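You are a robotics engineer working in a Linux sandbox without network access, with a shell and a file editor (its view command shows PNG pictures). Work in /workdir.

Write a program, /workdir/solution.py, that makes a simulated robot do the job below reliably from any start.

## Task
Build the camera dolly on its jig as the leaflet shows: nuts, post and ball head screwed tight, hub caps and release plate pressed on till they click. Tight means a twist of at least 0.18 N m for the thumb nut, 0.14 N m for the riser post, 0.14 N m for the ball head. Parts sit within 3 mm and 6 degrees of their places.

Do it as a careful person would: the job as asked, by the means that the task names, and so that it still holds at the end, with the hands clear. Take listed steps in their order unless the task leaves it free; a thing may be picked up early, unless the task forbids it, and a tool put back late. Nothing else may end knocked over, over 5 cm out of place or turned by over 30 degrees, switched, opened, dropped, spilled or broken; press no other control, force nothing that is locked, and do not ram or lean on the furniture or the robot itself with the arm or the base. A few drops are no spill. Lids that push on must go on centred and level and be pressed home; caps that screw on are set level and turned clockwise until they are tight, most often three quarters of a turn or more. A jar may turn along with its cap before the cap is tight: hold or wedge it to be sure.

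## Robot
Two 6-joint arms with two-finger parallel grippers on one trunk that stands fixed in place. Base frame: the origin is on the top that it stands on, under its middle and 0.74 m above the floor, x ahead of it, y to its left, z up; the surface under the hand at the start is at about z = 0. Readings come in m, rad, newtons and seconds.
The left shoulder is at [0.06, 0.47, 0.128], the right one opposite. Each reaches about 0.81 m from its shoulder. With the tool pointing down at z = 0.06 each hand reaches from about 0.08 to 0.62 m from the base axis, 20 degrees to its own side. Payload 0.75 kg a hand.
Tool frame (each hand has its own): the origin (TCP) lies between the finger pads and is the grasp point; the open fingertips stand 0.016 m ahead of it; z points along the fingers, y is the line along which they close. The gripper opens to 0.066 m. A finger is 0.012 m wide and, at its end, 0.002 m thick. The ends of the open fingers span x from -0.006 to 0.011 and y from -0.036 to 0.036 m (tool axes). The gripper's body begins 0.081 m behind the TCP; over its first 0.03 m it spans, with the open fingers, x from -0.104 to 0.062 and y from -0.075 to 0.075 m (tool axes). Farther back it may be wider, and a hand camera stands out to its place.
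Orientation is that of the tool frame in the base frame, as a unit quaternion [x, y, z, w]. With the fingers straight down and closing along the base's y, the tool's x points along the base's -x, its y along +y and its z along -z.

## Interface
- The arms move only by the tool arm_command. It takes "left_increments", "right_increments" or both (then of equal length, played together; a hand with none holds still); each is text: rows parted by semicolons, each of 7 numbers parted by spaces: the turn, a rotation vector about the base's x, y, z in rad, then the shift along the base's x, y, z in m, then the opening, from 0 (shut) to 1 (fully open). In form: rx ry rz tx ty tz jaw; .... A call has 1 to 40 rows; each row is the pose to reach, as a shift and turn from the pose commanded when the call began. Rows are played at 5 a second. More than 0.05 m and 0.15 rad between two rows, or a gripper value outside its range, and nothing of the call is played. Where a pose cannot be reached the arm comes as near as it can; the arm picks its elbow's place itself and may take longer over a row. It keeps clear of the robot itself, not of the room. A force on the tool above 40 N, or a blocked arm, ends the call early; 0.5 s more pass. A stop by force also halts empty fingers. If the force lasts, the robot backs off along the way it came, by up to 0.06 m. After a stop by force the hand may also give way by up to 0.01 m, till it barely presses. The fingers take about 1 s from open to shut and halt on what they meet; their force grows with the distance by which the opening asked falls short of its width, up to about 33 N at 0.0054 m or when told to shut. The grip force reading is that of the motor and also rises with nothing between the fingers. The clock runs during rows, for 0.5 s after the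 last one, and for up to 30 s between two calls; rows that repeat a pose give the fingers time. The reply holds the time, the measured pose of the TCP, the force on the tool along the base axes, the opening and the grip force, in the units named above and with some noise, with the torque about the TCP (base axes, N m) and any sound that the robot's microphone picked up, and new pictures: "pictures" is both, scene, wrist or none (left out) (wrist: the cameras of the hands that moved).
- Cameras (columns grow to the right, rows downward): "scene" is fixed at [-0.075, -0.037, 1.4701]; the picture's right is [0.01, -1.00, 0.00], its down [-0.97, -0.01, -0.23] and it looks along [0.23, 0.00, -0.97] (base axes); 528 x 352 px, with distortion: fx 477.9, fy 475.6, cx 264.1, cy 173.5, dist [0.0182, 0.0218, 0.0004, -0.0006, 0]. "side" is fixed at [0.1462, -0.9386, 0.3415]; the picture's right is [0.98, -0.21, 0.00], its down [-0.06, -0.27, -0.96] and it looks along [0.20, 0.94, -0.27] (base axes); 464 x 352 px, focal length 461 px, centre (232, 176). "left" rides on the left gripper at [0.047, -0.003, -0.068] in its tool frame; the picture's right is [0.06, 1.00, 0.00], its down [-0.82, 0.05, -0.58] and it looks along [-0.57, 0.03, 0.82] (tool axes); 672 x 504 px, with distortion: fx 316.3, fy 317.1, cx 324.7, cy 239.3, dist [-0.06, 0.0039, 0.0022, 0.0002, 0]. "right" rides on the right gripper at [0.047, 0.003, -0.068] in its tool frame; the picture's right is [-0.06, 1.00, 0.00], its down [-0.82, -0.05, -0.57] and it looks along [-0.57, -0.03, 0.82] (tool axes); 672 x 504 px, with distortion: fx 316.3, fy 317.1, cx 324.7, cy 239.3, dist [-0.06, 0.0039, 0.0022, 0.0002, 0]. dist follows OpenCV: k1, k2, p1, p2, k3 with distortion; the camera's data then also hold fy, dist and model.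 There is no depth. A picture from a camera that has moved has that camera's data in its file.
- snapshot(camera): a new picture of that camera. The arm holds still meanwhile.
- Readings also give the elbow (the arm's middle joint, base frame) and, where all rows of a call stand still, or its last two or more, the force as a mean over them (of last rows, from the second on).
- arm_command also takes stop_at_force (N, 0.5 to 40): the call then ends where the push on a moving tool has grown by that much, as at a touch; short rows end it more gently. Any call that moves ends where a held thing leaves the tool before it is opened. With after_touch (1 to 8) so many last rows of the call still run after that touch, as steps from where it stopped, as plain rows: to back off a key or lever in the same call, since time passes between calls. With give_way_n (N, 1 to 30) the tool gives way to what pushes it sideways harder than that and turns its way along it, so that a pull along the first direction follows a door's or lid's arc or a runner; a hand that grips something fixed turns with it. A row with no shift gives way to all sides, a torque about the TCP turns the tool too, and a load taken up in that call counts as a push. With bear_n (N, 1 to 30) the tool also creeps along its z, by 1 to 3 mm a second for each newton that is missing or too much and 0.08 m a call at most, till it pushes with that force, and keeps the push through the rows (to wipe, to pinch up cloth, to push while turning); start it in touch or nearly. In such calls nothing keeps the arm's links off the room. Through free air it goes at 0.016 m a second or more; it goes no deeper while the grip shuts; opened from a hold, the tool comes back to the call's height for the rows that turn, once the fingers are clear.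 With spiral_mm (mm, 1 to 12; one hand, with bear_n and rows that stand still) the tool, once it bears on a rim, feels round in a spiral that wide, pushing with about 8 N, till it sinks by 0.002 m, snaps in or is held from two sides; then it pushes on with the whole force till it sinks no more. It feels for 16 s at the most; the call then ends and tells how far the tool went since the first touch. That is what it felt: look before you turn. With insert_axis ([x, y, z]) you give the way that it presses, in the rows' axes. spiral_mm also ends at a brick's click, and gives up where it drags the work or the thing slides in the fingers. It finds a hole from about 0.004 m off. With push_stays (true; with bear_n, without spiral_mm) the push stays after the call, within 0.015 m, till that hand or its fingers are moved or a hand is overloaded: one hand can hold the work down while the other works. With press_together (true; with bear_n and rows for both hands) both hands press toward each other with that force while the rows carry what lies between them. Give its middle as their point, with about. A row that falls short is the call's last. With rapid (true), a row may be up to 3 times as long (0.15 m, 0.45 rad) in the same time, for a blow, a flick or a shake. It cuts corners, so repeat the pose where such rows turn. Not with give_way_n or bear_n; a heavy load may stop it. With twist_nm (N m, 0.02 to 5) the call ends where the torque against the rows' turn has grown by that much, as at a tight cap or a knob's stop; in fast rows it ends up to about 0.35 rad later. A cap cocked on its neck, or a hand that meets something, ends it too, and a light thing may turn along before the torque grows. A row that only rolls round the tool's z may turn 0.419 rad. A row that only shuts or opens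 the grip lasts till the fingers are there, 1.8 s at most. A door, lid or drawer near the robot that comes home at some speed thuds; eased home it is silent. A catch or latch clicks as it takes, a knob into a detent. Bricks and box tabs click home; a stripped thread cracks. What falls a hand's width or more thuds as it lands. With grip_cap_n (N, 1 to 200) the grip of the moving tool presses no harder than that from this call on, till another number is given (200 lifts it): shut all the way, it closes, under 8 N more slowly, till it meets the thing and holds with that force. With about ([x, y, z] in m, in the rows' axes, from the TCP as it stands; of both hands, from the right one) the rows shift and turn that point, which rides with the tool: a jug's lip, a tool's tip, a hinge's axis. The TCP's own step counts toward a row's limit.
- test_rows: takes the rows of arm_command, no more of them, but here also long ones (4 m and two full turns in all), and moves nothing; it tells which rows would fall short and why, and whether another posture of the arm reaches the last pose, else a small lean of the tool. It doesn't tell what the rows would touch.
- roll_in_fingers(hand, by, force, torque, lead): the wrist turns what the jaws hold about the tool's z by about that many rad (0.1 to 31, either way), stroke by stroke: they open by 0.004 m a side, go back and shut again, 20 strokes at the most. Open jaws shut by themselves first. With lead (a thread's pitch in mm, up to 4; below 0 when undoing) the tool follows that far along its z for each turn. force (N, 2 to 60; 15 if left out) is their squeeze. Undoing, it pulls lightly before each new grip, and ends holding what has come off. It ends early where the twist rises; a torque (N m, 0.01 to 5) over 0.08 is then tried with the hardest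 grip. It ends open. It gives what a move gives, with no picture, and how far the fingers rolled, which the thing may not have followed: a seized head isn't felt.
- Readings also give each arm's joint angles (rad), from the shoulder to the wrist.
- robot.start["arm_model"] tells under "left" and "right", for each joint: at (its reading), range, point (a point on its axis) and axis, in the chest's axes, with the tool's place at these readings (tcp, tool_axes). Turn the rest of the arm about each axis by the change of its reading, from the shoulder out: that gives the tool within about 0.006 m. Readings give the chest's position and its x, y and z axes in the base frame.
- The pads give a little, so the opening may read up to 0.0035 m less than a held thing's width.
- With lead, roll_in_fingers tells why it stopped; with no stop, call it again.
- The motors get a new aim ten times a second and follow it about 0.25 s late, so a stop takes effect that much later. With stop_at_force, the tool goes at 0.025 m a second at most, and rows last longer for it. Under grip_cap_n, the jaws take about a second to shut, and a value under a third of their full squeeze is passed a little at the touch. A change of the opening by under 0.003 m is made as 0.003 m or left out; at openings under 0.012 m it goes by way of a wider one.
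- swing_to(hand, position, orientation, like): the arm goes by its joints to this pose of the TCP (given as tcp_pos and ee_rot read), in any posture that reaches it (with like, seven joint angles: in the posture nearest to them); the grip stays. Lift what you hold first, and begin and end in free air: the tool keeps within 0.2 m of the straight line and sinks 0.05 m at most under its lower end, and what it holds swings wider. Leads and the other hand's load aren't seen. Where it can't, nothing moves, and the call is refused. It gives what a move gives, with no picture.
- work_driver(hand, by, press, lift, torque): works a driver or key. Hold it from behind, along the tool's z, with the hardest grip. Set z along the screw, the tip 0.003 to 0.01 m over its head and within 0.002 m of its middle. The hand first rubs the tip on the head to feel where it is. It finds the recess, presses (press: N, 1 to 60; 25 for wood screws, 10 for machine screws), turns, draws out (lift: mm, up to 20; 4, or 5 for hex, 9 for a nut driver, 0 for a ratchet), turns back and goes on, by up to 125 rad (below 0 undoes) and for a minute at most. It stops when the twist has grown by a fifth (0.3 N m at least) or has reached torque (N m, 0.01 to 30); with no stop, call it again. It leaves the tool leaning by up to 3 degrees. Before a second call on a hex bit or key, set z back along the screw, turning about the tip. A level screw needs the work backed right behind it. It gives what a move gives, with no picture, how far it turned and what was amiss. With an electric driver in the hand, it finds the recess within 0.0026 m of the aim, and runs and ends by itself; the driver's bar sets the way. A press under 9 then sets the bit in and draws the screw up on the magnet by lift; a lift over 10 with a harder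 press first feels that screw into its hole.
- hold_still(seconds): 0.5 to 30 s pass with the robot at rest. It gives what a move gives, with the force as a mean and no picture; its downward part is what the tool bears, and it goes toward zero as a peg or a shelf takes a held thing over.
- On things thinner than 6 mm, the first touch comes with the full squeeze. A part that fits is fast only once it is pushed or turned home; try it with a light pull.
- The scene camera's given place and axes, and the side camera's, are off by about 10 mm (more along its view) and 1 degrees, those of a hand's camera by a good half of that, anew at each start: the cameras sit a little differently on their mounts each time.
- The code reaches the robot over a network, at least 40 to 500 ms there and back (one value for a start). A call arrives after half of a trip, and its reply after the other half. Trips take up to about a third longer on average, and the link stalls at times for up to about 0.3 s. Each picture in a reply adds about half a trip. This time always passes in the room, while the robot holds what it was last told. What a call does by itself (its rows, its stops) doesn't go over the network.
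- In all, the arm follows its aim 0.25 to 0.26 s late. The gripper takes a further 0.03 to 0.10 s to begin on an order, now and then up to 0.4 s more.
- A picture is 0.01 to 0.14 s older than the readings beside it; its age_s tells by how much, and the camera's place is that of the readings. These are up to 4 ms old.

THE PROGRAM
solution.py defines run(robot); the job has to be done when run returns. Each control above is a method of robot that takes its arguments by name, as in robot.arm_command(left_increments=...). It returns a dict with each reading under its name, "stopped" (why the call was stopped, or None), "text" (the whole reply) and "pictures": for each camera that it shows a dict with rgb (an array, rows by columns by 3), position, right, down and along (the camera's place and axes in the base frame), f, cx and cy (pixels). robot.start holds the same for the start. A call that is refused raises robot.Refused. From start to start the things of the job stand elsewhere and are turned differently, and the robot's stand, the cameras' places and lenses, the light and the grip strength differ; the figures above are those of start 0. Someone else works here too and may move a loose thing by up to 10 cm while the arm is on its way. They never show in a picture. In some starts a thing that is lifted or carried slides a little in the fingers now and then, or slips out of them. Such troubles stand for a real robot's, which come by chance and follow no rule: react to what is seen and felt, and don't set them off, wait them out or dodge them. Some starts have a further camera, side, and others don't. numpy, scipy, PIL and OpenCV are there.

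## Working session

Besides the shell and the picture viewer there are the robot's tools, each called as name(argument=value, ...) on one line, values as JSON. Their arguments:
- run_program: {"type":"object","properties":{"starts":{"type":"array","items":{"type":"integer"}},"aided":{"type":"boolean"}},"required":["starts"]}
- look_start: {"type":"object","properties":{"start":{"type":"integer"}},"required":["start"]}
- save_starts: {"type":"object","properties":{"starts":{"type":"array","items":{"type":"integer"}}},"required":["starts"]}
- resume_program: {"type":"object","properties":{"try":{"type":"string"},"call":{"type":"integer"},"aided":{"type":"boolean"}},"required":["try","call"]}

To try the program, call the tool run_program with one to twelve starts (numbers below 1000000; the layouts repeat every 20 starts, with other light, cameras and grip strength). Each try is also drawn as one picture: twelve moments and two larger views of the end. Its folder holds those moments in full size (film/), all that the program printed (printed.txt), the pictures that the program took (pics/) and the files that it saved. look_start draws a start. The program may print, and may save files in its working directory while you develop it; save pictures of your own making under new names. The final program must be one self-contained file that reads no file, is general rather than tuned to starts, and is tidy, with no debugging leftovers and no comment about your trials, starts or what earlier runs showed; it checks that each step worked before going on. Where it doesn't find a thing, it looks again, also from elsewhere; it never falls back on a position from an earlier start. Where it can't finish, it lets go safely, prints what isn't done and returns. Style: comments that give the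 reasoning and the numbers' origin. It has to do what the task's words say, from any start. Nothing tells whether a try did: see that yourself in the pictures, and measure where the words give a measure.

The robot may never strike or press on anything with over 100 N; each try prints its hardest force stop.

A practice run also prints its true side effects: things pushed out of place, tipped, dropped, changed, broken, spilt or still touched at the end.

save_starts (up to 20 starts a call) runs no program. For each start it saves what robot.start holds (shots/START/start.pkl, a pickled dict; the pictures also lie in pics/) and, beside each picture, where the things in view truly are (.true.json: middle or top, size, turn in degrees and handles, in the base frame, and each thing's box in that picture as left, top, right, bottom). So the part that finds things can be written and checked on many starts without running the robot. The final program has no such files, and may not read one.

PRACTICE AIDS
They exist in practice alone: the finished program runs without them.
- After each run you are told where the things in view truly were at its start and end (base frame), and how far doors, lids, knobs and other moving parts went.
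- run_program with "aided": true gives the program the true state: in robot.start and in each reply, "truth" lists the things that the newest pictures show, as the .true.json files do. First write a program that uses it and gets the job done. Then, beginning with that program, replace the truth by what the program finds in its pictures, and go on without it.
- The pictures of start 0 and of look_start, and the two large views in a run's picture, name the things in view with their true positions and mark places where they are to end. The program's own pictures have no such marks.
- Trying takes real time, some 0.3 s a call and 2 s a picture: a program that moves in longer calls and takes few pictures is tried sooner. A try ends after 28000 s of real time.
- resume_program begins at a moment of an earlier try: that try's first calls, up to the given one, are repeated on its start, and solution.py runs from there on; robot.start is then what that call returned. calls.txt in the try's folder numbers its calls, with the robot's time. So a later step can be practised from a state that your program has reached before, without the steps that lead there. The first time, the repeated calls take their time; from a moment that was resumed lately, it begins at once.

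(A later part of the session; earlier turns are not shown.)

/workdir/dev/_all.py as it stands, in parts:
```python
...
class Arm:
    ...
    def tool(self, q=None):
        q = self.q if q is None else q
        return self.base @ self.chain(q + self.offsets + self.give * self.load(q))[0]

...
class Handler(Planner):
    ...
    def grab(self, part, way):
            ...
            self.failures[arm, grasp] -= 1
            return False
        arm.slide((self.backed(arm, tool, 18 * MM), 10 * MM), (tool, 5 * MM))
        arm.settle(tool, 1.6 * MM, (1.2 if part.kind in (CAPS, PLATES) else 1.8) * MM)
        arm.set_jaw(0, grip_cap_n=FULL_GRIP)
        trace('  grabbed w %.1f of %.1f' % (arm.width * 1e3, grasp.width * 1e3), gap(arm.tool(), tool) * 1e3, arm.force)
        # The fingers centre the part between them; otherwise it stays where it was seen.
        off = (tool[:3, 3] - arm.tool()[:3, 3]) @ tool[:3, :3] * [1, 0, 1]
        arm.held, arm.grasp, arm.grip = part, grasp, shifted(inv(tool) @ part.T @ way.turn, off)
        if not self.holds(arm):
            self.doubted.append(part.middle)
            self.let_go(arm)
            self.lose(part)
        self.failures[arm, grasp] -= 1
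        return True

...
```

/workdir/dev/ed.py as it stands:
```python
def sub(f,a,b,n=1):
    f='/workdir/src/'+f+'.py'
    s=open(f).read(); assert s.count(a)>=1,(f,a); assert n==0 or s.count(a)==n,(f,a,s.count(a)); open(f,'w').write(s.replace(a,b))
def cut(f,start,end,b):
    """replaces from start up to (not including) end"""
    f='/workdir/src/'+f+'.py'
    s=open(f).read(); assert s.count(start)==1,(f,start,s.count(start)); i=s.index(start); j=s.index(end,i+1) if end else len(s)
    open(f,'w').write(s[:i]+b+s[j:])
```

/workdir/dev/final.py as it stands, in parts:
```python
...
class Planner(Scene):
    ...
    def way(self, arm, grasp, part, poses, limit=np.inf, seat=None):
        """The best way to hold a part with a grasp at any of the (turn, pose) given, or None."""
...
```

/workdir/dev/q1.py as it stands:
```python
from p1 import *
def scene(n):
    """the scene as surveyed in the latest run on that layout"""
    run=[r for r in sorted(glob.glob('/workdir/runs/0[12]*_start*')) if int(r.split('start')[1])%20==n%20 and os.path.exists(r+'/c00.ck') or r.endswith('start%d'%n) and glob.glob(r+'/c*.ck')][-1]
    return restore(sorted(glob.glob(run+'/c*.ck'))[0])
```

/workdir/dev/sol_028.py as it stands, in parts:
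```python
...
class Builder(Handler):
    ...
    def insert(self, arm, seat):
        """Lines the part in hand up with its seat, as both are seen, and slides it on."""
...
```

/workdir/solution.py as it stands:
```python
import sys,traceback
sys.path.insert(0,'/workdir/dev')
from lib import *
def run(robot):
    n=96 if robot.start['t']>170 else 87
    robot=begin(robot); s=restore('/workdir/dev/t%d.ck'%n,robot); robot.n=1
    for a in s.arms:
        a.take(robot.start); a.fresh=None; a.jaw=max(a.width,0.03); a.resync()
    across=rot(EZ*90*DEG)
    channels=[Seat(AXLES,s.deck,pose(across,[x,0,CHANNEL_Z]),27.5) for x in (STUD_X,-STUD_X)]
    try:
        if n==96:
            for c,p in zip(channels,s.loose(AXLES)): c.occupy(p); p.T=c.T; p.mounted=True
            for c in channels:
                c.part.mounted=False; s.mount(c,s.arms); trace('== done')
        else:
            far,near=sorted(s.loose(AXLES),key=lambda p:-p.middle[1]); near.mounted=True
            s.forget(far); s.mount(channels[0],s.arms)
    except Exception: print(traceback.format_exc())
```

resume_program(try="029_start96", call=57)

```text
start 96: the program ran to its end; ended at 250 s after 24 calls; force stops 0; side effects: none; picture: runs/032_start96/film.png
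truly, at the start (base frame, m): dolly axle middle [0.508, 0.11, 0.019], turned 83.0 degrees; skate wheel middle [0.37, 0.225, 0.037], turned 0.0 degrees; skate wheel middle [0.37, -0.075, 0.037], turned 0.0 degrees; dolly axle middle [0.411, -0.301, 0.019], turned 86.0 degrees; skate wheel middle [0.37, 0.295, 0.037], turned 0.0 degrees; skate wheel middle [0.37, -0.145, 0.037], turned 0.0 degrees; thumb nut middle [0.241, 0.262, 0.018], turned 129.0 degrees; hub cap middle [0.285, 0.225, 0.019], turned 19.0 degrees; hub cap middle [0.285, -0.075, 0.019], turned 19.0 degrees; thumb nut middle [0.352, -0.244, 0.018], turned -22.0 degrees; hub cap middle [0.285, 0.295, 0.019], turned 19.0 degrees; hub cap middle [0.285, -0.145, 0.019], turned 19.0 degrees; riser post middle [0.42, 0.384, 0.024], turned 144.0 degrees; ball head middle [0.549, -0.192, 0.02], turned 28.0 degrees; release plate middle [0.227, -0.103, 0.018], turned 173.0 degrees; dolly deck middle [0.365, 0.075, 0.051], turned -90.0 degrees
truly, at the end (base frame, m): dolly axle middle [0.433, 0.075, 0.05], turned 90.0 degrees; skate wheel middle [0.37, 0.225, 0.037], turned 0.0 degrees; skate wheel middle [0.37, -0.075, 0.037], turned 0.0 degrees; dolly axle middle [0.297, 0.075, 0.05], turned 90.0 degrees; skate wheel middle [0.37, 0.295, 0.037], turned 0.0 degrees; skate wheel middle [0.37, -0.145, 0.037], turned 0.0 degrees; thumb nut middle [0.241, 0.262, 0.018], turned 129.0 degrees; hub cap middle [0.285, 0.225, 0.019], turned 19.0 degrees; hub cap middle [0.285, -0.075, 0.019], turned 19.0 degrees; thumb nut middle [0.352, -0.244, 0.018], turned -22.0 degrees; hub cap middle [0.285, 0.295, 0.019], turned 19.0 degrees; hub cap middle [0.285, -0.145, 0.019], turned 19.0 degrees; riser post middle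 [0.419, 0.382, 0.024], turned -126.0 degrees; ball head middle [0.549, -0.192, 0.02], turned 28.0 degrees; release plate middle [0.227, -0.103, 0.018], turned 173.0 degrees; dolly deck middle [0.365, 0.075, 0.051], turned -90.0 degrees
axle: a straight move is out of reach
```

```bash
cd /workdir/runs; d=$(ls -d 030_*); echo $d; cat $d/trace.txt | cut -c1-170 | grep -v "twin\|deck first"
```

```text
ls: cannot access '030_*': No such file or directory
cat: /trace.txt: No such file or directory
```

```bash
cd /workdir/runs; cat 032_start96/trace.txt | cut -c1-170 | grep -v "twin\|deck first"
```

```text
[3 199]    view left 1567 True [-0.71  0.19 -0.05 -0.88 -0.29  2.10] 
[4 203]    view left 2479 True [-0.41  0.34  0.09 -0.20  0.70  2.95] 
[4 203]   deck 0.64 706 [ 0.10 -0.54 -0.11  0.63  0.32 -7.25]
[4 203]   track axle 0.40 0.40 [  0.05   0.31   2.02  -0.55   3.36 -15.74] tilt 0.2
[4 203]   track axle 0.40 0.40 [ -0.11   0.54   0.04  12.92   9.46 -11.67] tilt 1.0
[4 203]   track axle 0.40 0.71 [  0.62   0.96   3.52   4.92  -5.94 -89.53] tilt 0.5
[4 203] on seat axle 0.71 [1.14 3.52 0.45]
[5 209]    view left 2896 True [-0.59  0.07  0.13 -0.46  0.17  3.22] 
[5 209]   deck 0.69 467 [ 0.13 -0.99  0.02 -0.06  0.52  2.70]
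[5 209]   track axle 0.48 0.48 [  0.19  -0.17   0.92 -18.59   8.68 -29.06] tilt 1.2
[5 209]   track axle 0.81 0.81 [  0.27  -0.26  -1.79 -10.16   7.08  -9.65] tilt 0.7
[5 209] on seat axle 0.81 [0.38 1.72 0.71]
[7 213]    settle [0.24 0.10 1.78]
[8 214]   grabbed w 21.3 of 22.0 [-0.27  0.40  1.08 -2.84  3.01 -1.02] [-2.90  3.50  1.20]
[8 214] TROUBLE a straight move is out of reach
[12 221]    view left 2861 True [-0.52  0.07  0.16  0.01 -0.08  2.48] 
[13 223]    view left 1995 True [-0.31  0.25  0.08 -1.00  0.27  1.75] 
[14 227]    view left 2463 True [-0.15 -0.18  0.10  0.58  0.68  2.22] 
[14 227]   deck 0.60 572 [ 0.08 -0.69  0.03  0.87 -0.42  6.64]
[14 227]   track axle 0.49 0.49 [ -0.03  -0.24   2.90  11.49  -8.18 -29.76] tilt 0.9
[14 227]   track axle 0.78 0.78 [ 0.33 -0.23  0.19  2.62 -9.27  2.58] tilt 0.6
[14 227] on seat axle 0.78 [0.40 3.19 0.55]
[15 232]    view left 2933 True [-0.32  0.03  0.25 -0.01  0.19  1.51] 
[15 232]   deck 0.68 463 [ 0.12 -0.96  0.03 -0.05  0.64  5.18]
[15 232]   track axle 0.50 0.50 [  0.17  -0.75   1.10 -19.05   1.15 -35.84] tilt 1.1
[15 232]   track axle 0.80 0.80 [-0.13 -0.70 -1.24  0.30  5.84 -1.84] tilt 0.4
[15 232] on seat axle 0.80 [0.71 1.95 0.33]
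[17 236]    settle [-0.60  0.02  1.22]
[18 238]   grabbed w 21.3 of 22.0 [-0.54 -0.08  1.20 -3.81  1.10 -5.55] [-1.70 -0.30 -0.50]
[19 240]   pushed to -3.0 [-0.15  0.23 -1.20] 0.0 [0.30 0.00 6.60]
[22 244]    view left 2678 True [-0.10  0.05 -0.12 -0.44 -0.19  1.06] 
[22 244]   deck 0.69 492 [-0.44 -1.11 -0.05  0.07  0.44  0.92]
[22 244]   track axle 0.80 0.80 [  0.10   0.09  -1.59 -16.44  12.19   2.59] tilt 1.2
[22 244]   track axle 0.81 0.81 [ 0.16  0.24 -4.06 -7.66  9.58  8.32] tilt 0.7
[22 244] on seat axle 0.81 [ 0.29 -1.06  0.70]
[22 244] == done
[23 247]    view left 2462 True [-0.01 -0.04  0.02  1.13  0.85  1.95] 
[24 250]    view left 2916 True [-0.12 -0.07 -0.06 -0.30  1.63  0.92] 
[24 250]   deck 0.67 582 [ 0.42 -0.38 -0.02  0.92  0.09  1.76]
[24 250]   track axle 0.70 0.70 [-0.31  0.08 -0.07  9.33  9.31  3.24] tilt 0.8
[24 250]   track axle 0.71 0.71 [-0.31  0.05 -3.08  9.90  9.57  3.29] tilt 0.8
[24 250] on seat axle 0.71 [ 0.31 -0.08  0.79]
[24 250] == done
```

```bash
cd /workdir/dev; cat > /tmp/e.py <<'EOF'
from ed import *
sub('i_build','''part.T @ way.turn, off)
''','''part.T @ way.turn, off)
        part.T = arm.tool() @ arm.grip
''')
EOF
PYTHONPATH=. python3 /tmp/e.py; python3 mk.py
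```

```text
undefined set() unused {'run'} unread attrs set()
2400 lines
```

resume_program(try="027_start87", call=28)

```text
start 87: the program ran to its end; ended at 212 s after 35 calls; force stops 0; side effects: none; picture: runs/033_start87/film.png
truly, at the start (base frame, m): dolly axle middle [0.445, 0.175, 0.019], turned 125.0 degrees; skate wheel middle [0.32, 0.225, 0.037], turned 0.0 degrees; skate wheel middle [0.32, -0.075, 0.037], turned 0.0 degrees; dolly axle middle [0.415, -0.115, 0.019], turned -90.0 degrees; skate wheel middle [0.32, 0.295, 0.037], turned 0.0 degrees; skate wheel middle [0.32, -0.145, 0.037], turned 0.0 degrees; thumb nut middle [0.231, 0.335, 0.018], turned -102.0 degrees; hub cap middle [0.235, 0.225, 0.019], turned 19.0 degrees; hub cap middle [0.235, -0.075, 0.019], turned 19.0 degrees; thumb nut middle [0.289, -0.302, 0.018], turned -117.0 degrees; hub cap middle [0.235, 0.295, 0.019], turned 19.0 degrees; hub cap middle [0.235, -0.145, 0.019], turned 19.0 degrees; riser post middle [0.369, 0.439, 0.024], turned 135.0 degrees; ball head middle [0.47, -0.267, 0.028], turned 18.0 degrees; release plate middle [0.15, -0.164, 0.013], turned -58.0 degrees; dolly deck middle [0.315, 0.075, 0.051], turned -90.0 degrees
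truly, at the end (base frame, m): dolly axle middle [0.383, 0.075, 0.05], turned 90.0 degrees; skate wheel middle [0.32, 0.225, 0.037], turned 0.0 degrees; skate wheel middle [0.32, -0.075, 0.037], turned 0.0 degrees; dolly axle middle [0.415, -0.115, 0.019], turned -90.0 degrees; skate wheel middle [0.32, 0.295, 0.037], turned 0.0 degrees; skate wheel middle [0.32, -0.145, 0.037], turned 0.0 degrees; thumb nut middle [0.231, 0.335, 0.018], turned -102.0 degrees; hub cap middle [0.235, 0.225, 0.019], turned 19.0 degrees; hub cap middle [0.235, -0.075, 0.019], turned 19.0 degrees; thumb nut middle [0.289, -0.302, 0.018], turned -117.0 degrees; hub cap middle [0.235, 0.295, 0.019], turned 19.0 degrees; hub cap middle [0.235, -0.145, 0.019], turned 19.0 degrees; riser post middle [0.366, 0.439, 0.024], turned 178.0 degrees; ball head middle [0.47, -0.267, 0.028], turned 18.0 degrees; release plate middle [0.15, -0.164, 0.013], turned -58.0 degrees; dolly deck middle [0.315, 0.075, 0.051], turned -90.0 degrees
```

```bash
cd /workdir/runs; d=$(ls -dt 03*_start87 | head -1); echo $d; cat $d/trace.txt | cut -c1-170 | grep -v "twin\|deck first"
```

```text
033_start87
[3 137]    view left 2095 True [-0.54  0.02  0.18  1.00  0.00  0.52] 
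[4 142]    view left 1994 True [-0.72 -0.23  0.13  2.06 -0.89 -0.48] 
[4 142]   deck 0.69 407 [-0.16  0.08  0.01  0.17  0.39  3.75]
[4 142] spot axle 0.69 [172.97 117.06  11.01] [-0.00  1.00  0.00] 1
[4 142] spot axle 0.63 [-36.69  31.62  53.36] [-0.00 -0.11  0.99] 0
[4 142] plan axle 1 10.6 left pick 1.4 slack 5.0 tilt 22 [172.97 117.06  11.01] [-118.00   55.00   11.00]
[5 151]    view left 2070 True [-0.56  0.30 -0.04 -0.52  0.46  0.98] 
[5 151]   track axle 0.72 0.71 [ 0.11  0.03 -0.04  0.73  2.22  3.08] tilt 90.0
[7 155]    settle [-0.13 -1.78  3.00]
[8 156]    settle [ 1.02 -0.75  2.79]
[9 158]    settle [ 0.57 -0.11  1.61]
[10 160]   grabbed w 16.4 of 16.0 [  1.24  -1.02   4.49  -7.05 -16.24  -3.81] [-2.30  1.90  3.50]
[13 168]    view left 2640 True [-0.30  0.29 -0.04 -1.65 -0.68  1.17] 
[13 168]   track axle 0.76 0.76 [ 0.35 -0.84 -0.26  3.06 15.24 -6.46] tilt 44.9
[13 168]   track axle 0.76 0.76 [ 0.42 -0.90 -0.37  2.02 18.87 -8.64] tilt 45.1
[13 168]    grip [ 0.07  0.28  4.21 15.26 -2.45  6.65]
[16 174]   down [ 0.07  1.00 -0.14 -1.97  1.01  2.26] [ 0.00 -0.50  2.90]
[18 178]    view left 2389 True [-0.01  0.21 -0.07  0.10 -0.05  1.27] 
[18 178]   track axle 0.71 0.68 [-3.57  0.66 -0.12  1.25 -1.53 16.87] tilt 0.1
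[18 178] plan axle 0 -2.9 left pick 0.0 slack 5.0 tilt 0 [-121.58   55.65   18.88] None
[19 182]    view left 2076 True [-0.32 -0.05  0.07 -1.13  1.41  1.51] 
[19 182]   track axle 0.87 0.83 [ 0.03 -0.57 -0.03 -1.75  1.69 -1.38] tilt 0.0
[21 186]    settle [-0.20  0.01  1.12]
[22 188]   grabbed w 21.1 of 22.0 [-0.12  0.15  0.30 -3.00  0.20  5.46] [ 1.80 -1.80  0.50]
[24 194]    view left 1645 True [-0.30 -0.02  0.20 -0.25  0.34  1.36] 
[24 194]   track axle 0.75 0.75 [ 0.14  0.02 -0.87 13.07 -2.82 -5.93] tilt 1.0
[24 194]   track axle 0.75 0.75 [ 0.19 -0.07 -1.03  9.91 -5.74 -6.20] tilt 1.3
[24 194]    grip [-0.39  0.05  1.21 -2.74 12.98  6.17]
[24 194]   deck 0.62 366 [-0.08  0.17 -0.00 -0.18  0.01  2.79]
[26 198]   pushed to 23.0 [-0.50  0.17 24.48] 0.3 [ 1.70 -1.10  2.20]
[27 199]   pushed to 18.0 [-1.03 -0.04 18.59] 0.4 [ 2.00 -2.00  1.70]
[28 201]   pushed to 12.1 [-0.57  0.50  9.96] 0.0 [-2.40  3.40 -0.80]
[30 204]   pushed to 3.5 [-0.19  0.48  5.48] 0.0 [ 2.20 -1.60  1.60]
[31 205]   pushed to -1.0 [-1.12 -0.17 -0.04] 0.1 [ 0.10 -0.50  3.00]
[32 206]   pushed to -3.0 [-0.89 -0.48 -0.20] 0.1 [ 1.00 -2.80  9.50]
[35 211]    view left 2351 True [-0.27  0.00  0.10 -1.05  0.02  0.64] 
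[35 211]   deck 0.60 456 [0.31 0.47 0.05 0.13 0.04 3.15]
[35 211]   track axle 0.81 0.81 [-0.02 -0.87 -0.68 15.94 11.04  4.85] tilt 1.1
[35 211]   track axle 0.81 0.81 [-0.02 -0.85 -3.63 12.32 10.74 -0.69] tilt 0.9
[35 211] on seat axle 0.81 [ 0.85 -0.63  0.94]
```

```bash
cd /workdir/dev; python3 mk.py /workdir/solution.py; python3 d1.py 3 2>&1 | tail -3; grep -c TROUBLE /tmp/dry/trace.txt; grep -n "on seat axle" /tmp/dry/trace.txt; diff sol_028.py ../solution.py; cp ../solution.py sol_034.py; cp -r ../src ../src_034; python3 -c "
import ast,sys; sys.path.insert(0,'/workdir'); import solution; print('imports fine')"; grep -n "open(\|trace\|pickle" ../solution.py
```

```text
undefined set() unused {'run'} unread attrs set()
2400 lines
937.599999999998 510 23.579589032
0
14:[18 33] on seat axle 0.80 [0.00 0.00 0.00]
28:[34 63] on seat axle 0.80 [0.00 0.00 0.00]
32:[37 74] on seat axle 0.80 [0.00 0.00 0.00]
90:[123 226] on seat axle 0.80 [0.00 0.00 0.00]
1570,1571c1570,1571
<     def turn(self, T):
<         """The turn with which a part that is about at T would sit squarely."""
---
>     def spin(self, T):
>         """The turn about the seat's axis that a part at T has."""
1573,1574d1572
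<         if not (self.kind.round or self.kind.torque):
<             return min(self.kind.turns, key=lambda turn: norm(gap(turn, D)[3:]))
1577a1576,1581
>     def turn(self, T):
>         """The turn with which a part that is about at T would sit squarely."""
>         if self.kind.round or self.kind.torque:
>             return self.spin(T)
>         return min(self.kind.turns, key=lambda turn: norm(gap(self.T @ turn, T)[3:]))
> 
1596c1600,1601
<         """The task allows 3 mm and 6 degrees."""
---
>         """The task allows 3 mm and 6 degrees. But an axle's channel is only 3 mm deep, and lets
>         it turn by 2 degrees: any more, and it is lying on the rims."""
1597a1603,1605
>         turned = norm(gap(self.spin(part.T), self.turn(part.T))[3:])
>         if self.kind is AXLES and (out > 2 * MM or turned > 3 * DEG):
>             return False
1685c1693
<         part.T = seat.out(np.clip(seat.offset(part.T)[1], 0, seat.entry)) @ seat.turn(part.T)
---
>         part.T = seat.out(np.clip(seat.offset(part.T)[1], 0, seat.entry)) @ seat.spin(part.T)
1845,1846c1853,1855
<         best = max((self.sight(part, seat.out(out) @ seat.turn(part.T), views, L @ L.T)
<                     for out in (0, np.clip(seat.offset(part.T)[1], 3 * MM, seat.entry))),
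---
>         out = np.clip(seat.offset(part.T)[1], 3 * MM, seat.entry)
>         best = max((self.sight(part, T, views, L @ L.T)
>                     for T in (seat.T @ seat.turn(part.T), seat.out(out) @ seat.spin(part.T))),
1879a1889
>         part.T = arm.tool() @ arm.grip
2272,2273c2282,2284
<             if self.look_on_seat(seat, views) and not seat.bears(seat.part):
<                 seat.occupy(None)
---
>             if self.look_on_seat(seat, views):
>                 seat.part.mounted = kind is AXLES and seat.is_home(seat.part)
>                 seat.occupy(seat.part if seat.bears(seat.part) else None)
2305,2306c2316,2318
<         """Puts a part on a seat and makes it fast, starting anew after trouble. Returns it."""
<         kind, attempts, doubt = seat.kind, 12, False
---
>         """Puts a part on a seat and makes it fast, starting anew after trouble. Returns it. One
>         that is on the seat already is looked at first."""
>         kind, attempts, doubt = seat.kind, 12, seat.part is not None
2338,2340c2350,2357
<         axles = [self.mount(Seat(AXLES, deck, pose(across, [x, 0, CHANNEL_Z]), 27.5), self.arms)
<                  for x in ends]
<         for x in ends:
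---
>         channels = [Seat(AXLES, deck, pose(across, [x, 0, CHANNEL_Z]), 27.5) for x in ends]
>         for channel in channels:
>             self.mount(channel, self.arms)
>         axles, wheels = [], []
>         for channel, x in zip(channels, ends):
>             # An axle is loose until its nut is on, and a jolt may have put it out of its channel.
>             channel.part.mounted = False
>             axles.append(self.mount(channel, self.arms))
2342d2358
<         wheels = []
imports fine
```

run_program(starts=[106,107,108,109,110,111,112,113,114,115,116,117])

```text
start 106: the program ran to its end; ended at 1165 s after 542 calls; force stops 0; side effects: none; picture: runs/034_start106/film.png
truly, at the start (base frame, m): dolly axle middle [0.438, 0.244, 0.019], turned -56.0 degrees; skate wheel middle [0.32, 0.175, 0.037], turned 0.0 degrees; skate wheel middle [0.32, -0.125, 0.037], turned 0.0 degrees; dolly axle middle [0.387, -0.236, 0.019], turned 0.0 degrees; skate wheel middle [0.32, 0.245, 0.037], turned 0.0 degrees; skate wheel middle [0.32, -0.195, 0.037], turned 0.0 degrees; thumb nut middle [0.346, 0.391, 0.018], turned 111.0 degrees; hub cap middle [0.235, 0.175, 0.019], turned 19.0 degrees; hub cap middle [0.235, -0.125, 0.019], turned 19.0 degrees; thumb nut middle [0.356, -0.313, 0.018], turned -71.0 degrees; hub cap middle [0.235, 0.245, 0.019], turned 19.0 degrees; hub cap middle [0.235, -0.195, 0.019], turned 19.0 degrees; riser post middle [0.448, 0.376, 0.024], turned 130.0 degrees; ball head middle [0.446, -0.316, 0.028], turned 101.0 degrees; release plate middle [0.252, -0.247, 0.018], turned 152.0 degrees; dolly deck middle [0.315, 0.025, 0.051], turned -90.0 degrees
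truly, at the end (base frame, m): dolly axle middle [0.383, 0.024, 0.05], turned -91.0 degrees; skate wheel middle [0.383, 0.07, 0.05], turned 179.0 degrees; skate wheel middle [0.382, -0.022, 0.05], turned 179.0 degrees; dolly axle middle [0.247, 0.027, 0.05], turned 89.0 degrees; skate wheel middle [0.248, 0.073, 0.05], turned -1.0 degrees; skate wheel middle [0.246, -0.019, 0.05], turned -1.0 degrees; thumb nut middle [0.383, 0.024, 0.065], turned -165.0 degrees; hub cap middle [0.384, 0.09, 0.05], turned 174.0 degrees; hub cap middle [0.382, -0.043, 0.05], turned 1.0 degrees; thumb nut middle [0.247, 0.026, 0.065], turned 105.0 degrees; hub cap middle [0.249, 0.093, 0.05], turned 2.0 degrees; hub cap middle [0.245, -0.04, 0.05], turned -1.0 degrees; riser post middle [0.315, 0.025, 0.067], turned 167.0 degrees; ball head middle [0.315, 0.025, 0.11], turned -89.0 degrees; release plate middle [0.315, 0.025, 0.142], turned -89.0 degrees; white plug middle [0.319, -0.455, 0.006], turned -179.0 degrees

start 107: the program ran to its end; ended at 1182 s after 549 calls; force stops 0; side effects: none; picture: runs/034_start107/film.png
truly, at the start (base frame, m): dolly axle middle [0.445, 0.175, 0.019], turned 124.0 degrees; skate wheel middle [0.32, 0.225, 0.037], turned 0.0 degrees; skate wheel middle [0.32, -0.075, 0.037], turned 0.0 degrees; dolly axle middle [0.415, -0.115, 0.019], turned -90.0 degrees; skate wheel middle [0.32, 0.295, 0.037], turned 0.0 degrees; skate wheel middle [0.32, -0.145, 0.037], turned 0.0 degrees; thumb nut middle [0.231, 0.335, 0.018], turned -102.0 degrees; hub cap middle [0.235, 0.225, 0.019], turned 19.0 degrees; hub cap middle [0.235, -0.075, 0.019], turned 19.0 degrees; thumb nut middle [0.289, -0.302, 0.018], turned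 -117.0 degrees; hub cap middle [0.235, 0.295, 0.019], turned 19.0 degrees; hub cap middle [0.235, -0.145, 0.019], turned 19.0 degrees; riser post middle [0.369, 0.439, 0.024], turned 135.0 degrees; ball head middle [0.47, -0.267, 0.028], turned 18.0 degrees; release plate middle [0.15, -0.164, 0.013], turned -58.0 degrees; dolly deck middle [0.315, 0.075, 0.051], turned -90.0 degrees
truly, at the end (base frame, m): dolly axle middle [0.384, 0.075, 0.05], turned 90.0 degrees; skate wheel middle [0.384, 0.121, 0.05], turned 0.0 degrees; skate wheel middle [0.247, 0.029, 0.05], turned 0.0 degrees; dolly axle middle [0.247, 0.075, 0.05], turned -90.0 degrees; skate wheel middle [0.247, 0.121, 0.05], turned 180.0 degrees; skate wheel middle [0.384, 0.029, 0.05], turned 180.0 degrees; thumb nut middle [0.383, 0.075, 0.065], turned 24.0 degrees; hub cap middle [0.248, 0.142, 0.05], turned 16.0 degrees; hub cap middle [0.247, 0.009, 0.05], turned 176.0 degrees; thumb nut middle [0.247, 0.076, 0.065], turned 48.0 degrees; hub cap middle [0.384, 0.141, 0.05], turned 6.0 degrees; hub cap middle [0.384, 0.008, 0.05], turned 0.0 degrees; riser post middle [0.315, 0.075, 0.067], turned 161.0 degrees; ball head middle [0.315, 0.075, 0.11], turned -91.0 degrees; release plate middle [0.315, 0.075, 0.142], turned 89.0 degrees; red plug middle [0.311, 0.545, 0.007], turned -2.0 degrees
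hub cap: the hub cap is not where it was

start 108: the program ran to its end; ended at 1282 s after 539 calls; force stops 0; side effects: none; picture: runs/034_start108/film.png
truly, at the start (base frame, m): dolly axle middle [0.384, 0.155, 0.019], turned -82.0 degrees; skate wheel middle [0.32, 0.075, 0.037], turned 0.0 degrees; skate wheel middle [0.32, -0.225, 0.037], turned 0.0 degrees; dolly axle middle [0.497, -0.322, 0.011], turned -13.0 degrees; skate wheel middle [0.32, 0.145, 0.037], turned 0.0 degrees; skate wheel middle [0.32, -0.295, 0.037], turned 0.0 degrees; thumb nut middle [0.432, 0.268, 0.018], turned -73.0 degrees; hub cap middle [0.235, 0.075, 0.019], turned 19.0 degrees; hub cap middle [0.235, -0.225, 0.019], turned 19.0 degrees; thumb nut middle [0.3, -0.402, 0.018], turned -38.0 degrees; hub cap middle [0.235, 0.145, 0.019], turned 19.0 degrees; hub cap middle [0.235, -0.295, 0.019], turned 19.0 degrees; riser post middle [0.239, 0.254, 0.024], turned -27.0 degrees; ball head middle [0.394, -0.413, 0.031], turned -112.0 degrees; release plate middle [0.243, -0.355, 0.018], turned -109.0 degrees; dolly deck middle [0.315, -0.075, 0.051], turned -90.0 degrees
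truly, at the end (base frame, m): dolly axle middle [0.247, -0.074, 0.05], turned -91.0 degrees; skate wheel middle [0.248, -0.028, 0.049], turned 179.0 degrees; skate wheel middle [0.382, -0.123, 0.05], turned -1.0 degrees; dolly axle middle [0.383, -0.077, 0.05], turned 89.0 degrees; skate wheel middle [0.384, -0.03, 0.049], turned -1.0 degrees; skate wheel middle [0.246, -0.12, 0.05], turned -1.0 degrees; thumb nut middle [0.247, -0.074, 0.065], turned -1.0 degrees; hub cap middle [0.382, -0.143, 0.05], turned 1.0 degrees; thumb nut middle [0.383, -0.076, 0.065], turned 128.0 degrees; hub cap middle [0.248, -0.008, 0.05], turned 176.0 degrees; hub cap middle [0.246, -0.141, 0.05], turned 178.0 degrees; riser post middle [0.315, -0.075, 0.067], turned -47.0 degrees; ball head middle [0.315, -0.075, 0.11], turned -89.0 degrees; release plate middle [0.315, -0.075, 0.142], turned -89.0 degrees; red plug middle [0.311, 0.395, 0.007], turned -2.0 degrees; white plug middle [0.319, -0.555, 0.006], turned -179.0 degrees
thumb nut: the thumb nut is not where it was

start 109: the program ran to its end; ended at 1281 s after 534 calls; force stops 0; side effects: none; picture: runs/034_start109/film.png
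truly, at the start (base frame, m): dolly axle middle [0.487, 0.32, 0.019], turned -124.0 degrees; skate wheel middle [0.37, 0.225, 0.037], turned 0.0 degrees; skate wheel middle [0.37, -0.075, 0.037], turned 0.0 degrees; dolly axle middle [0.44, -0.189, 0.019], turned 173.0 degrees; skate wheel middle [0.37, 0.295, 0.037], turned 0.0 degrees; skate wheel middle [0.37, -0.145, 0.037], turned 0.0 degrees; thumb nut middle [0.399, 0.427, 0.018], turned 143.0 degrees; hub cap middle [0.285, 0.225, 0.019], turned 19.0 degrees; hub cap middle [0.285, -0.075, 0.019], turned 19.0 degrees; thumb nut middle [0.397, -0.309, 0.018], turned 56.0 degrees; hub cap middle [0.285, 0.295, 0.019], turned 19.0 degrees; hub cap middle [0.285, -0.145, 0.019], turned 19.0 degrees; riser post middle [0.27, 0.356, 0.024], turned 147.0 degrees; ball head middle [0.491, -0.275, 0.031], turned 113.0 degrees; release plate middle [0.191, -0.055, 0.007], turned -156.0 degrees; dolly deck middle [0.365, 0.075, 0.051], turned -90.0 degrees
truly, at the end (base frame, m): dolly axle middle [0.434, 0.075, 0.05], turned 89.0 degrees; skate wheel middle [0.435, 0.121, 0.049], turned -1.0 degrees; skate wheel middle [0.297, 0.029, 0.049], turned 179.0 degrees; dolly axle middle [0.298, 0.075, 0.05], turned -91.0 degrees; skate wheel middle [0.298, 0.121, 0.049], turned 179.0 degrees; skate wheel middle [0.433, 0.029, 0.05], turned -1.0 degrees; thumb nut middle [0.434, 0.075, 0.065], turned -133.0 degrees; hub cap middle [0.435, 0.141, 0.05], turned 176.0 degrees; hub cap middle [0.297, 0.009, 0.05], turned 179.0 degrees; thumb nut middle [0.298, 0.076, 0.065], turned -87.0 degrees; hub cap middle [0.299, 0.142, 0.05], turned 3.0 degrees; hub cap middle [0.432, 0.008, 0.05], turned 178.0 degrees; riser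 post middle [0.366, 0.075, 0.067], turned -163.0 degrees; ball head middle [0.366, 0.075, 0.11], turned -93.0 degrees; release plate middle [0.366, 0.075, 0.142], turned -93.0 degrees; red plug middle [0.361, 0.545, 0.007], turned -2.0 degrees

start 110: the program ran to its end; ended at 1362 s after 556 calls; force stops 0; side effects: none; picture: runs/034_start110/film.png
truly, at the start (base frame, m): dolly axle middle [0.307, 0.104, 0.019], turned 160.0 degrees; skate wheel middle [0.32, 0.175, 0.037], turned 0.0 degrees; skate wheel middle [0.32, -0.125, 0.037], turned 0.0 degrees; dolly axle middle [0.423, -0.26, 0.019], turned 179.0 degrees; skate wheel middle [0.32, 0.245, 0.037], turned 0.0 degrees; skate wheel middle [0.32, -0.195, 0.037], turned 0.0 degrees; thumb nut middle [0.436, 0.417, 0.018], turned -142.0 degrees; hub cap middle [0.235, 0.175, 0.019], turned 19.0 degrees; hub cap middle [0.235, -0.125, 0.019], turned 19.0 degrees; thumb nut middle [0.342, -0.408, 0.007], turned -5.0 degrees; hub cap middle [0.235, 0.245, 0.019], turned 19.0 degrees; hub cap middle [0.235, -0.195, 0.019], turned 19.0 degrees; riser post middle [0.31, 0.415, 0.024], turned -132.0 degrees; ball head middle [0.446, -0.35, 0.031], turned 39.0 degrees; release plate middle [0.166, -0.271, 0.017], turned 124.0 degrees; dolly deck middle [0.315, 0.025, 0.051], turned -90.0 degrees
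truly, at the end (base frame, m): dolly axle middle [0.383, 0.026, 0.05], turned 90.0 degrees; skate wheel middle [0.384, 0.072, 0.05], turned 0.0 degrees; skate wheel middle [0.383, -0.02, 0.05], turned 180.0 degrees; dolly axle middle [0.247, 0.026, 0.05], turned -91.0 degrees; skate wheel middle [0.247, 0.072, 0.049], turned 179.0 degrees; skate wheel middle [0.246, -0.02, 0.049], turned 179.0 degrees; thumb nut middle [0.383, 0.025, 0.065], turned -46.0 degrees; hub cap middle [0.384, 0.092, 0.05], turned 1.0 degrees; hub cap middle [0.383, -0.041, 0.05], turned 1.0 degrees; thumb nut middle [0.247, 0.026, 0.065], turned 90.0 degrees; hub cap middle [0.248, 0.092, 0.05], turned 4.0 degrees; hub cap middle [0.246, -0.041, 0.05], turned 178.0 degrees; riser post middle [0.315, 0.026, 0.067], turned 148.0 degrees; ball head middle [0.315, 0.026, 0.11], turned -91.0 degrees; release plate middle [0.315, 0.026, 0.142], turned 88.0 degrees; white plug middle [0.319, -0.455, 0.006], turned -179.0 degrees

start 111: the program ran to its end; ended at 1311 s after 549 calls; force stops 0; side effects: none; picture: runs/034_start111/film.png
truly, at the start (base frame, m): dolly axle middle [0.41, 0.191, 0.019], turned 66.0 degrees; skate wheel middle [0.32, 0.225, 0.037], turned 0.0 degrees; skate wheel middle [0.32, -0.075, 0.037], turned 0.0 degrees; dolly axle middle [0.497, -0.272, 0.011], turned 126.0 degrees; skate wheel middle [0.32, 0.295, 0.037], turned 0.0 degrees; skate wheel middle [0.32, -0.145, 0.037], turned 0.0 degrees; thumb nut middle [0.162, 0.285, 0.012], turned -137.0 degrees; hub cap middle [0.235, 0.225, 0.019], turned 19.0 degrees; hub cap middle [0.235, -0.075, 0.019], turned 19.0 degrees; thumb nut middle [0.346, -0.241, 0.018], turned -70.0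 degrees; hub cap middle [0.235, 0.295, 0.019], turned 19.0 degrees; hub cap middle [0.235, -0.145, 0.019], turned 19.0 degrees; riser post middle [0.499, 0.381, 0.013], turned -6.0 degrees; ball head middle [0.402, -0.143, 0.031], turned 8.0 degrees; release plate middle [0.166, -0.285, 0.017], turned 61.0 degrees; dolly deck middle [0.315, 0.075, 0.051], turned -90.0 degrees
truly, at the end (base frame, m): dolly axle middle [0.383, 0.074, 0.05], turned 90.0 degrees; skate wheel middle [0.384, 0.12, 0.049], turned 0.0 degrees; skate wheel middle [0.247, 0.03, 0.05], turned -1.0 degrees; dolly axle middle [0.247, 0.076, 0.05], turned -91.0 degrees; skate wheel middle [0.248, 0.122, 0.05], turned -1.0 degrees; skate wheel middle [0.383, 0.028, 0.05], turned 180.0 degrees; thumb nut middle [0.247, 0.076, 0.065], turned -87.0 degrees; hub cap middle [0.249, 0.143, 0.05], turned 175.0 degrees; hub cap middle [0.383, 0.008, 0.05], turned 1.0 degrees; thumb nut middle [0.383, 0.075, 0.065], turned 144.0 degrees; hub cap middle [0.384, 0.141, 0.05], turned 178.0 degrees; hub cap middle [0.246, 0.01, 0.05], turned 1.0 degrees; riser post middle [0.315, 0.075, 0.067], turned 21.0 degrees; ball head middle [0.315, 0.075, 0.11], turned -91.0 degrees; release plate middle [0.315, 0.075, 0.142], turned -90.0 degrees; red plug middle [0.311, 0.545, 0.007], turned -2.0 degrees

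start 112: the program ran to its end; ended at 1138 s after 559 calls; force stops 0; side effects: none; picture: runs/034_start112/film.png
truly, at the start (base frame, m): dolly axle middle [0.478, 0.254, 0.019], turned -14.0 degrees; skate wheel middle [0.37, 0.175, 0.037], turned 0.0 degrees; skate wheel middle [0.37, -0.125, 0.037], turned 0.0 degrees; dolly axle middle [0.465, -0.165, 0.019], turned -90.0 degrees; skate wheel middle [0.37, 0.245, 0.037], turned 0.0 degrees; skate wheel middle [0.37, -0.195, 0.037], turned 0.0 degrees; thumb nut middle [0.29, 0.389, 0.018], turned 123.0 degrees; hub cap middle [0.285, 0.175, 0.019], turned 19.0 degrees; hub cap middle [0.285, -0.125, 0.019], turned 19.0 degrees; thumb nut middle [0.396, -0.317, 0.018], turned -55.0 degrees; hub cap middle [0.285, 0.245, 0.019], turned 19.0 degrees; hub cap middle [0.285, -0.195, 0.019], turned 19.0 degrees; riser post middle [0.366, 0.37, 0.024], turned -17.0 degrees; ball head middle [0.54, -0.249, 0.02], turned 37.0 degrees; release plate middle [0.204, -0.223, 0.014], turned -54.0 degrees; dolly deck middle [0.365, 0.025, 0.051], turned -90.0 degrees
truly, at the end (base frame, m): dolly axle middle [0.433, 0.025, 0.05], turned -90.0 degrees; skate wheel middle [0.433, 0.071, 0.049], turned 0.0 degrees; skate wheel middle [0.433, -0.022, 0.05], turned 0.0 degrees; dolly axle middle [0.297, 0.026, 0.05], turned -90.0 degrees; skate wheel middle [0.297, 0.072, 0.05], turned 0.0 degrees; skate wheel middle [0.297, -0.02, 0.05], turned 0.0 degrees; thumb nut middle [0.433, 0.026, 0.065], turned -129.0 degrees; hub cap middle [0.433, 0.091, 0.05], turned 1.0 degrees; hub cap middle [0.297, -0.04, 0.05], turned 178.0 degrees; thumb nut middle [0.297, 0.026, 0.065], turned 123.0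 degrees; hub cap middle [0.297, 0.093, 0.05], turned 2.0 degrees; hub cap middle [0.433, -0.042, 0.05], turned 1.0 degrees; riser post middle [0.365, 0.026, 0.067], turned 152.0 degrees; ball head middle [0.365, 0.026, 0.11], turned -92.0 degrees; release plate middle [0.365, 0.026, 0.142], turned -92.0 degrees; red plug middle [0.361, 0.495, 0.007], turned -2.0 degrees
hub cap: the hub cap is not where it was

start 113: the program ran to its end; ended at 1228 s after 536 calls; force stops 0; side effects: none; picture: runs/034_start113/film.png
truly, at the start (base frame, m): dolly axle middle [0.435, 0.064, 0.019], turned -179.0 degrees; skate wheel middle [0.37, 0.125, 0.037], turned 0.0 degrees; skate wheel middle [0.37, -0.175, 0.037], turned 0.0 degrees; dolly axle middle [0.465, -0.241, 0.019], turned 139.0 degrees; skate wheel middle [0.37, 0.195, 0.037], turned 0.0 degrees; skate wheel middle [0.37, -0.245, 0.037], turned 0.0 degrees; thumb nut middle [0.272, 0.262, 0.018], turned 10.0 degrees; hub cap middle [0.285, 0.125, 0.019], turned 19.0 degrees; hub cap middle [0.285, -0.175, 0.019], turned 19.0 degrees; thumb nut middle [0.339, -0.316, 0.018], turned 112.0 degrees; hub cap middle [0.285, 0.195, 0.019], turned 19.0 degrees; hub cap middle [0.285, -0.245, 0.019], turned 19.0 degrees; riser post middle [0.506, 0.285, 0.024], turned -95.0 degrees; ball head middle [0.54, -0.378, 0.02], turned 92.0 degrees; release plate middle [0.331, -0.38, 0.018], turned -13.0 degrees; dolly deck middle [0.365, -0.025, 0.051], turned -90.0 degrees
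truly, at the end (base frame, m): dolly axle middle [0.432, -0.027, 0.05], turned 90.0 degrees; skate wheel middle [0.433, 0.02, 0.05], turned 0.0 degrees; skate wheel middle [0.432, -0.073, 0.05], turned 180.0 degrees; dolly axle middle [0.297, -0.025, 0.05], turned -91.0 degrees; skate wheel middle [0.297, 0.021, 0.049], turned 179.0 degrees; skate wheel middle [0.296, -0.071, 0.05], turned -1.0 degrees; thumb nut middle [0.297, -0.025, 0.065], turned 118.0 degrees; hub cap middle [0.433, 0.04, 0.05], turned 179.0 degrees; hub cap middle [0.432, -0.093, 0.05], turned 177.0 degrees; thumb nut middle [0.433, -0.026, 0.065], turned 163.0 degrees; hub cap middle [0.298, 0.042, 0.05], turned 177.0 degrees; hub cap middle [0.296, -0.091, 0.05], turned 178.0 degrees; riser post middle [0.365, -0.025, 0.067], turned -72.0 degrees; ball head middle [0.365, -0.025, 0.11], turned -90.0 degrees; release plate middle [0.365, -0.025, 0.142], turned 89.0 degrees; white plug middle [0.369, -0.505, 0.006], turned -179.0 degrees
hub cap: the hub cap is not where it was

start 114: the program ran to its end; ended at 1160 s after 560 calls; force stops 0; side effects: none; picture: runs/034_start114/film.png
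truly, at the start (base frame, m): dolly axle middle [0.477, -0.048, 0.011], turned 97.0 degrees; skate wheel middle [0.32, 0.175, 0.037], turned 0.0 degrees; skate wheel middle [0.32, -0.125, 0.037], turned 0.0 degrees; dolly axle middle [0.51, -0.248, 0.011], turned -9.0 degrees; skate wheel middle [0.32, 0.245, 0.037], turned 0.0 degrees; skate wheel middle [0.32, -0.195, 0.037], turned 0.0 degrees; thumb nut middle [0.308, 0.39, 0.018], turned 159.0 degrees; hub cap middle [0.235, 0.175, 0.019], turned 19.0 degrees; hub cap middle [0.235, -0.125, 0.019], turned 19.0 degrees; thumb nut middle [0.41, -0.386, 0.009], turned -102.0 degrees; hub cap middle [0.235, 0.245, 0.019], turned 19.0 degrees; hub cap middle [0.235, -0.195, 0.019], turned 19.0 degrees; riser post middle [0.184, 0.162, 0.024], turned 52.0 degrees; ball head middle [0.489, -0.343, 0.02], turned -8.0 degrees; release plate middle [0.255, -0.267, 0.018], turned -143.0 degrees; dolly deck middle [0.315, 0.025, 0.051], turned -90.0 degrees
truly, at the end (base frame, m): dolly axle middle [0.248, 0.026, 0.05], turned 89.0 degrees; skate wheel middle [0.385, 0.071, 0.05], turned -1.0 degrees; skate wheel middle [0.382, -0.021, 0.05], turned 179.0 degrees; dolly axle middle [0.384, 0.025, 0.05], turned 89.0 degrees; skate wheel middle [0.248, 0.072, 0.049], turned 179.0 degrees; skate wheel middle [0.247, -0.02, 0.05], turned -1.0 degrees; thumb nut middle [0.383, 0.025, 0.065], turned -98.0 degrees; hub cap middle [0.248, 0.092, 0.05], turned 1.0 degrees; hub cap middle [0.382, -0.041, 0.05], turned 11.0 degrees; thumb nut middle [0.247, 0.026, 0.065], turned -161.0 degrees; hub cap middle [0.385, 0.092, 0.05], turned 160.0 degrees; hub cap middle [0.247, -0.041, 0.05], turned 10.0 degrees; riser post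 middle [0.315, 0.025, 0.067], turned 164.0 degrees; ball head middle [0.315, 0.025, 0.11], turned -89.0 degrees; release plate middle [0.315, 0.025, 0.142], turned 91.0 degrees; red plug middle [0.311, 0.495, 0.007], turned -2.0 degrees

start 115: the program ran to its end; ended at 1199 s after 545 calls; force stops 0; side effects: none; picture: runs/034_start115/film.png
truly, at the start (base frame, m): dolly axle middle [0.371, 0.086, 0.019], turned 1.0 degrees; skate wheel middle [0.32, 0.175, 0.037], turned 0.0 degrees; skate wheel middle [0.32, -0.125, 0.037], turned 0.0 degrees; dolly axle middle [0.404, -0.226, 0.019], turned 104.0 degrees; skate wheel middle [0.32, 0.245, 0.037], turned 0.0 degrees; skate wheel middle [0.32, -0.195, 0.037], turned 0.0 degrees; thumb nut middle [0.173, 0.244, 0.018], turned -21.0 degrees; hub cap middle [0.235, 0.175, 0.019], turned 19.0 degrees; hub cap middle [0.235, -0.125, 0.019], turned 19.0 degrees; thumb nut middle [0.422, -0.389, 0.007], turned -32.0 degrees; hub cap middle [0.235, 0.245, 0.019], turned 19.0 degrees; hub cap middle [0.235, -0.195, 0.019], turned 19.0 degrees; riser post middle [0.21, 0.356, 0.024], turned 105.0 degrees; ball head middle [0.493, -0.227, 0.02], turned 81.0 degrees; release plate middle [0.212, -0.311, 0.018], turned -49.0 degrees; dolly deck middle [0.315, 0.025, 0.051], turned -90.0 degrees
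truly, at the end (base frame, m): dolly axle middle [0.248, 0.025, 0.05], turned -90.0 degrees; skate wheel middle [0.383, 0.072, 0.049], turned 0.0 degrees; skate wheel middle [0.383, -0.02, 0.05], turned 180.0 degrees; dolly axle middle [0.383, 0.026, 0.05], turned 90.0 degrees; skate wheel middle [0.248, 0.071, 0.05], turned 0.0 degrees; skate wheel middle [0.248, -0.021, 0.05], turned -180.0 degrees; thumb nut middle [0.383, 0.025, 0.065], turned 122.0 degrees; hub cap middle [0.383, 0.092, 0.05], turned 179.0 degrees; hub cap middle [0.248, -0.041, 0.05], turned 2.0 degrees; thumb nut middle [0.247, 0.026, 0.065], turned 93.0 degrees; hub cap middle [0.247, 0.092, 0.05], turned 179.0 degrees; hub cap middle [0.383, -0.041, 0.05], turned 179.0 degrees; riser post middle [0.315, 0.026, 0.067], turned -168.0 degrees; ball head middle [0.315, 0.026, 0.11], turned -90.0 degrees; release plate middle [0.315, 0.026, 0.142], turned 90.0 degrees; red plug middle [0.311, 0.495, 0.007], turned -2.0 degrees

start 116: the program ran to its end; ended at 1100 s after 536 calls; force stops 0; side effects: none; picture: runs/034_start116/film.png
truly, at the start (base frame, m): dolly axle middle [0.508, 0.11, 0.019], turned 83.0 degrees; skate wheel middle [0.37, 0.225, 0.037], turned 0.0 degrees; skate wheel middle [0.37, -0.075, 0.037], turned 0.0 degrees; dolly axle middle [0.411, -0.301, 0.019], turned 86.0 degrees; skate wheel middle [0.37, 0.295, 0.037], turned 0.0 degrees; skate wheel middle [0.37, -0.145, 0.037], turned 0.0 degrees; thumb nut middle [0.241, 0.262, 0.018], turned 129.0 degrees; hub cap middle [0.285, 0.225, 0.019], turned 19.0 degrees; hub cap middle [0.285, -0.075, 0.019], turned 19.0 degrees; thumb nut middle [0.352, -0.244, 0.018], turned -22.0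 degrees; hub cap middle [0.285, 0.295, 0.019], turned 19.0 degrees; hub cap middle [0.285, -0.145, 0.019], turned 19.0 degrees; riser post middle [0.42, 0.384, 0.024], turned 144.0 degrees; ball head middle [0.549, -0.192, 0.02], turned 28.0 degrees; release plate middle [0.227, -0.103, 0.018], turned 173.0 degrees; dolly deck middle [0.365, 0.075, 0.051], turned -90.0 degrees
truly, at the end (base frame, m): dolly axle middle [0.433, 0.076, 0.05], turned 91.0 degrees; skate wheel middle [0.432, 0.122, 0.05], turned 1.0 degrees; skate wheel middle [0.297, 0.031, 0.049], turned -180.0 degrees; dolly axle middle [0.297, 0.077, 0.05], turned 90.0 degrees; skate wheel middle [0.297, 0.123, 0.049], turned -180.0 degrees; skate wheel middle [0.433, 0.03, 0.05], turned 1.0 degrees; thumb nut middle [0.432, 0.076, 0.065], turned -106.0 degrees; hub cap middle [0.432, 0.142, 0.05], turned 179.0 degrees; hub cap middle [0.433, 0.009, 0.05], turned 25.0 degrees; thumb nut middle [0.296, 0.076, 0.065], turned 178.0 degrees; hub cap middle [0.297, 0.143, 0.05], turned 177.0 degrees; hub cap middle [0.297, 0.01, 0.05], turned 4.0 degrees; riser post middle [0.364, 0.076, 0.067], turned -127.0 degrees; ball head middle [0.364, 0.076, 0.11], turned -90.0 degrees; release plate middle [0.364, 0.076, 0.142], turned -90.0 degrees; red plug middle [0.361, 0.545, 0.007], turned -2.0 degrees
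release plate: the release plate is not where it was

start 117: the program ran to its end; ended at 1227 s after 570 calls; force stops 0; side effects: none; picture: runs/034_start117/film.png
truly, at the start (base frame, m): dolly axle middle [0.433, 0.152, 0.019], turned -153.0 degrees; skate wheel middle [0.32, 0.075, 0.037], turned 0.0 degrees; skate wheel middle [0.32, -0.225, 0.037], turned 0.0 degrees; dolly axle middle [0.486, -0.443, 0.008], turned -79.0 degrees; skate wheel middle [0.32, 0.145, 0.037], turned 0.0 degrees; skate wheel middle [0.32, -0.295, 0.037], turned 0.0 degrees; thumb nut middle [0.469, 0.219, 0.012], turned 172.0 degrees; hub cap middle [0.235, 0.075, 0.019], turned 19.0 degrees; hub cap middle [0.235, -0.225, 0.019], turned 19.0 degrees; thumb nut middle [0.334, -0.333, 0.018], turned -177.0 degrees; hub cap middle [0.235, 0.145, 0.019], turned 19.0 degrees; hub cap middle [0.235, -0.295, 0.019], turned 19.0 degrees; riser post middle [0.384, 0.272, 0.024], turned 28.0 degrees; ball head middle [0.363, -0.411, 0.031], turned 25.0 degrees; release plate middle [0.167, -0.263, 0.017], turned 158.0 degrees; dolly deck middle [0.315, -0.075, 0.051], turned -90.0 degrees
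truly, at the end (base frame, m): dolly axle middle [0.247, -0.076, 0.05], turned 89.0 degrees; skate wheel middle [0.247, -0.03, 0.049], turned -1.0 degrees; skate wheel middle [0.382, -0.124, 0.049], turned 180.0 degrees; dolly axle middle [0.382, -0.077, 0.05], turned 90.0 degrees; skate wheel middle [0.383, -0.031, 0.05], turned 180.0 degrees; skate wheel middle [0.246, -0.122, 0.049], turned 179.0 degrees; thumb nut middle [0.247, -0.076, 0.065], turned -70.0 degrees; hub cap middle [0.383, -0.01, 0.05], turned 159.0 degrees; hub cap middle [0.246, -0.143, 0.05], turned 2.0 degrees; thumb nut middle [0.383, -0.076, 0.065], turned -77.0 degrees; hub cap middle [0.247, -0.01, 0.05], turned 0.0 degrees; hub cap middle [0.382, -0.143, 0.05], turned 1.0 degrees; riser post middle [0.315, -0.076, 0.067], turned -80.0 degrees; ball head middle [0.315, -0.076, 0.11], turned -89.0 degrees; release plate middle [0.315, -0.076, 0.142], turned 92.0 degrees; white plug middle [0.319, -0.555, 0.006], turned -179.0 degrees
wheel: the wheel does not go on
```

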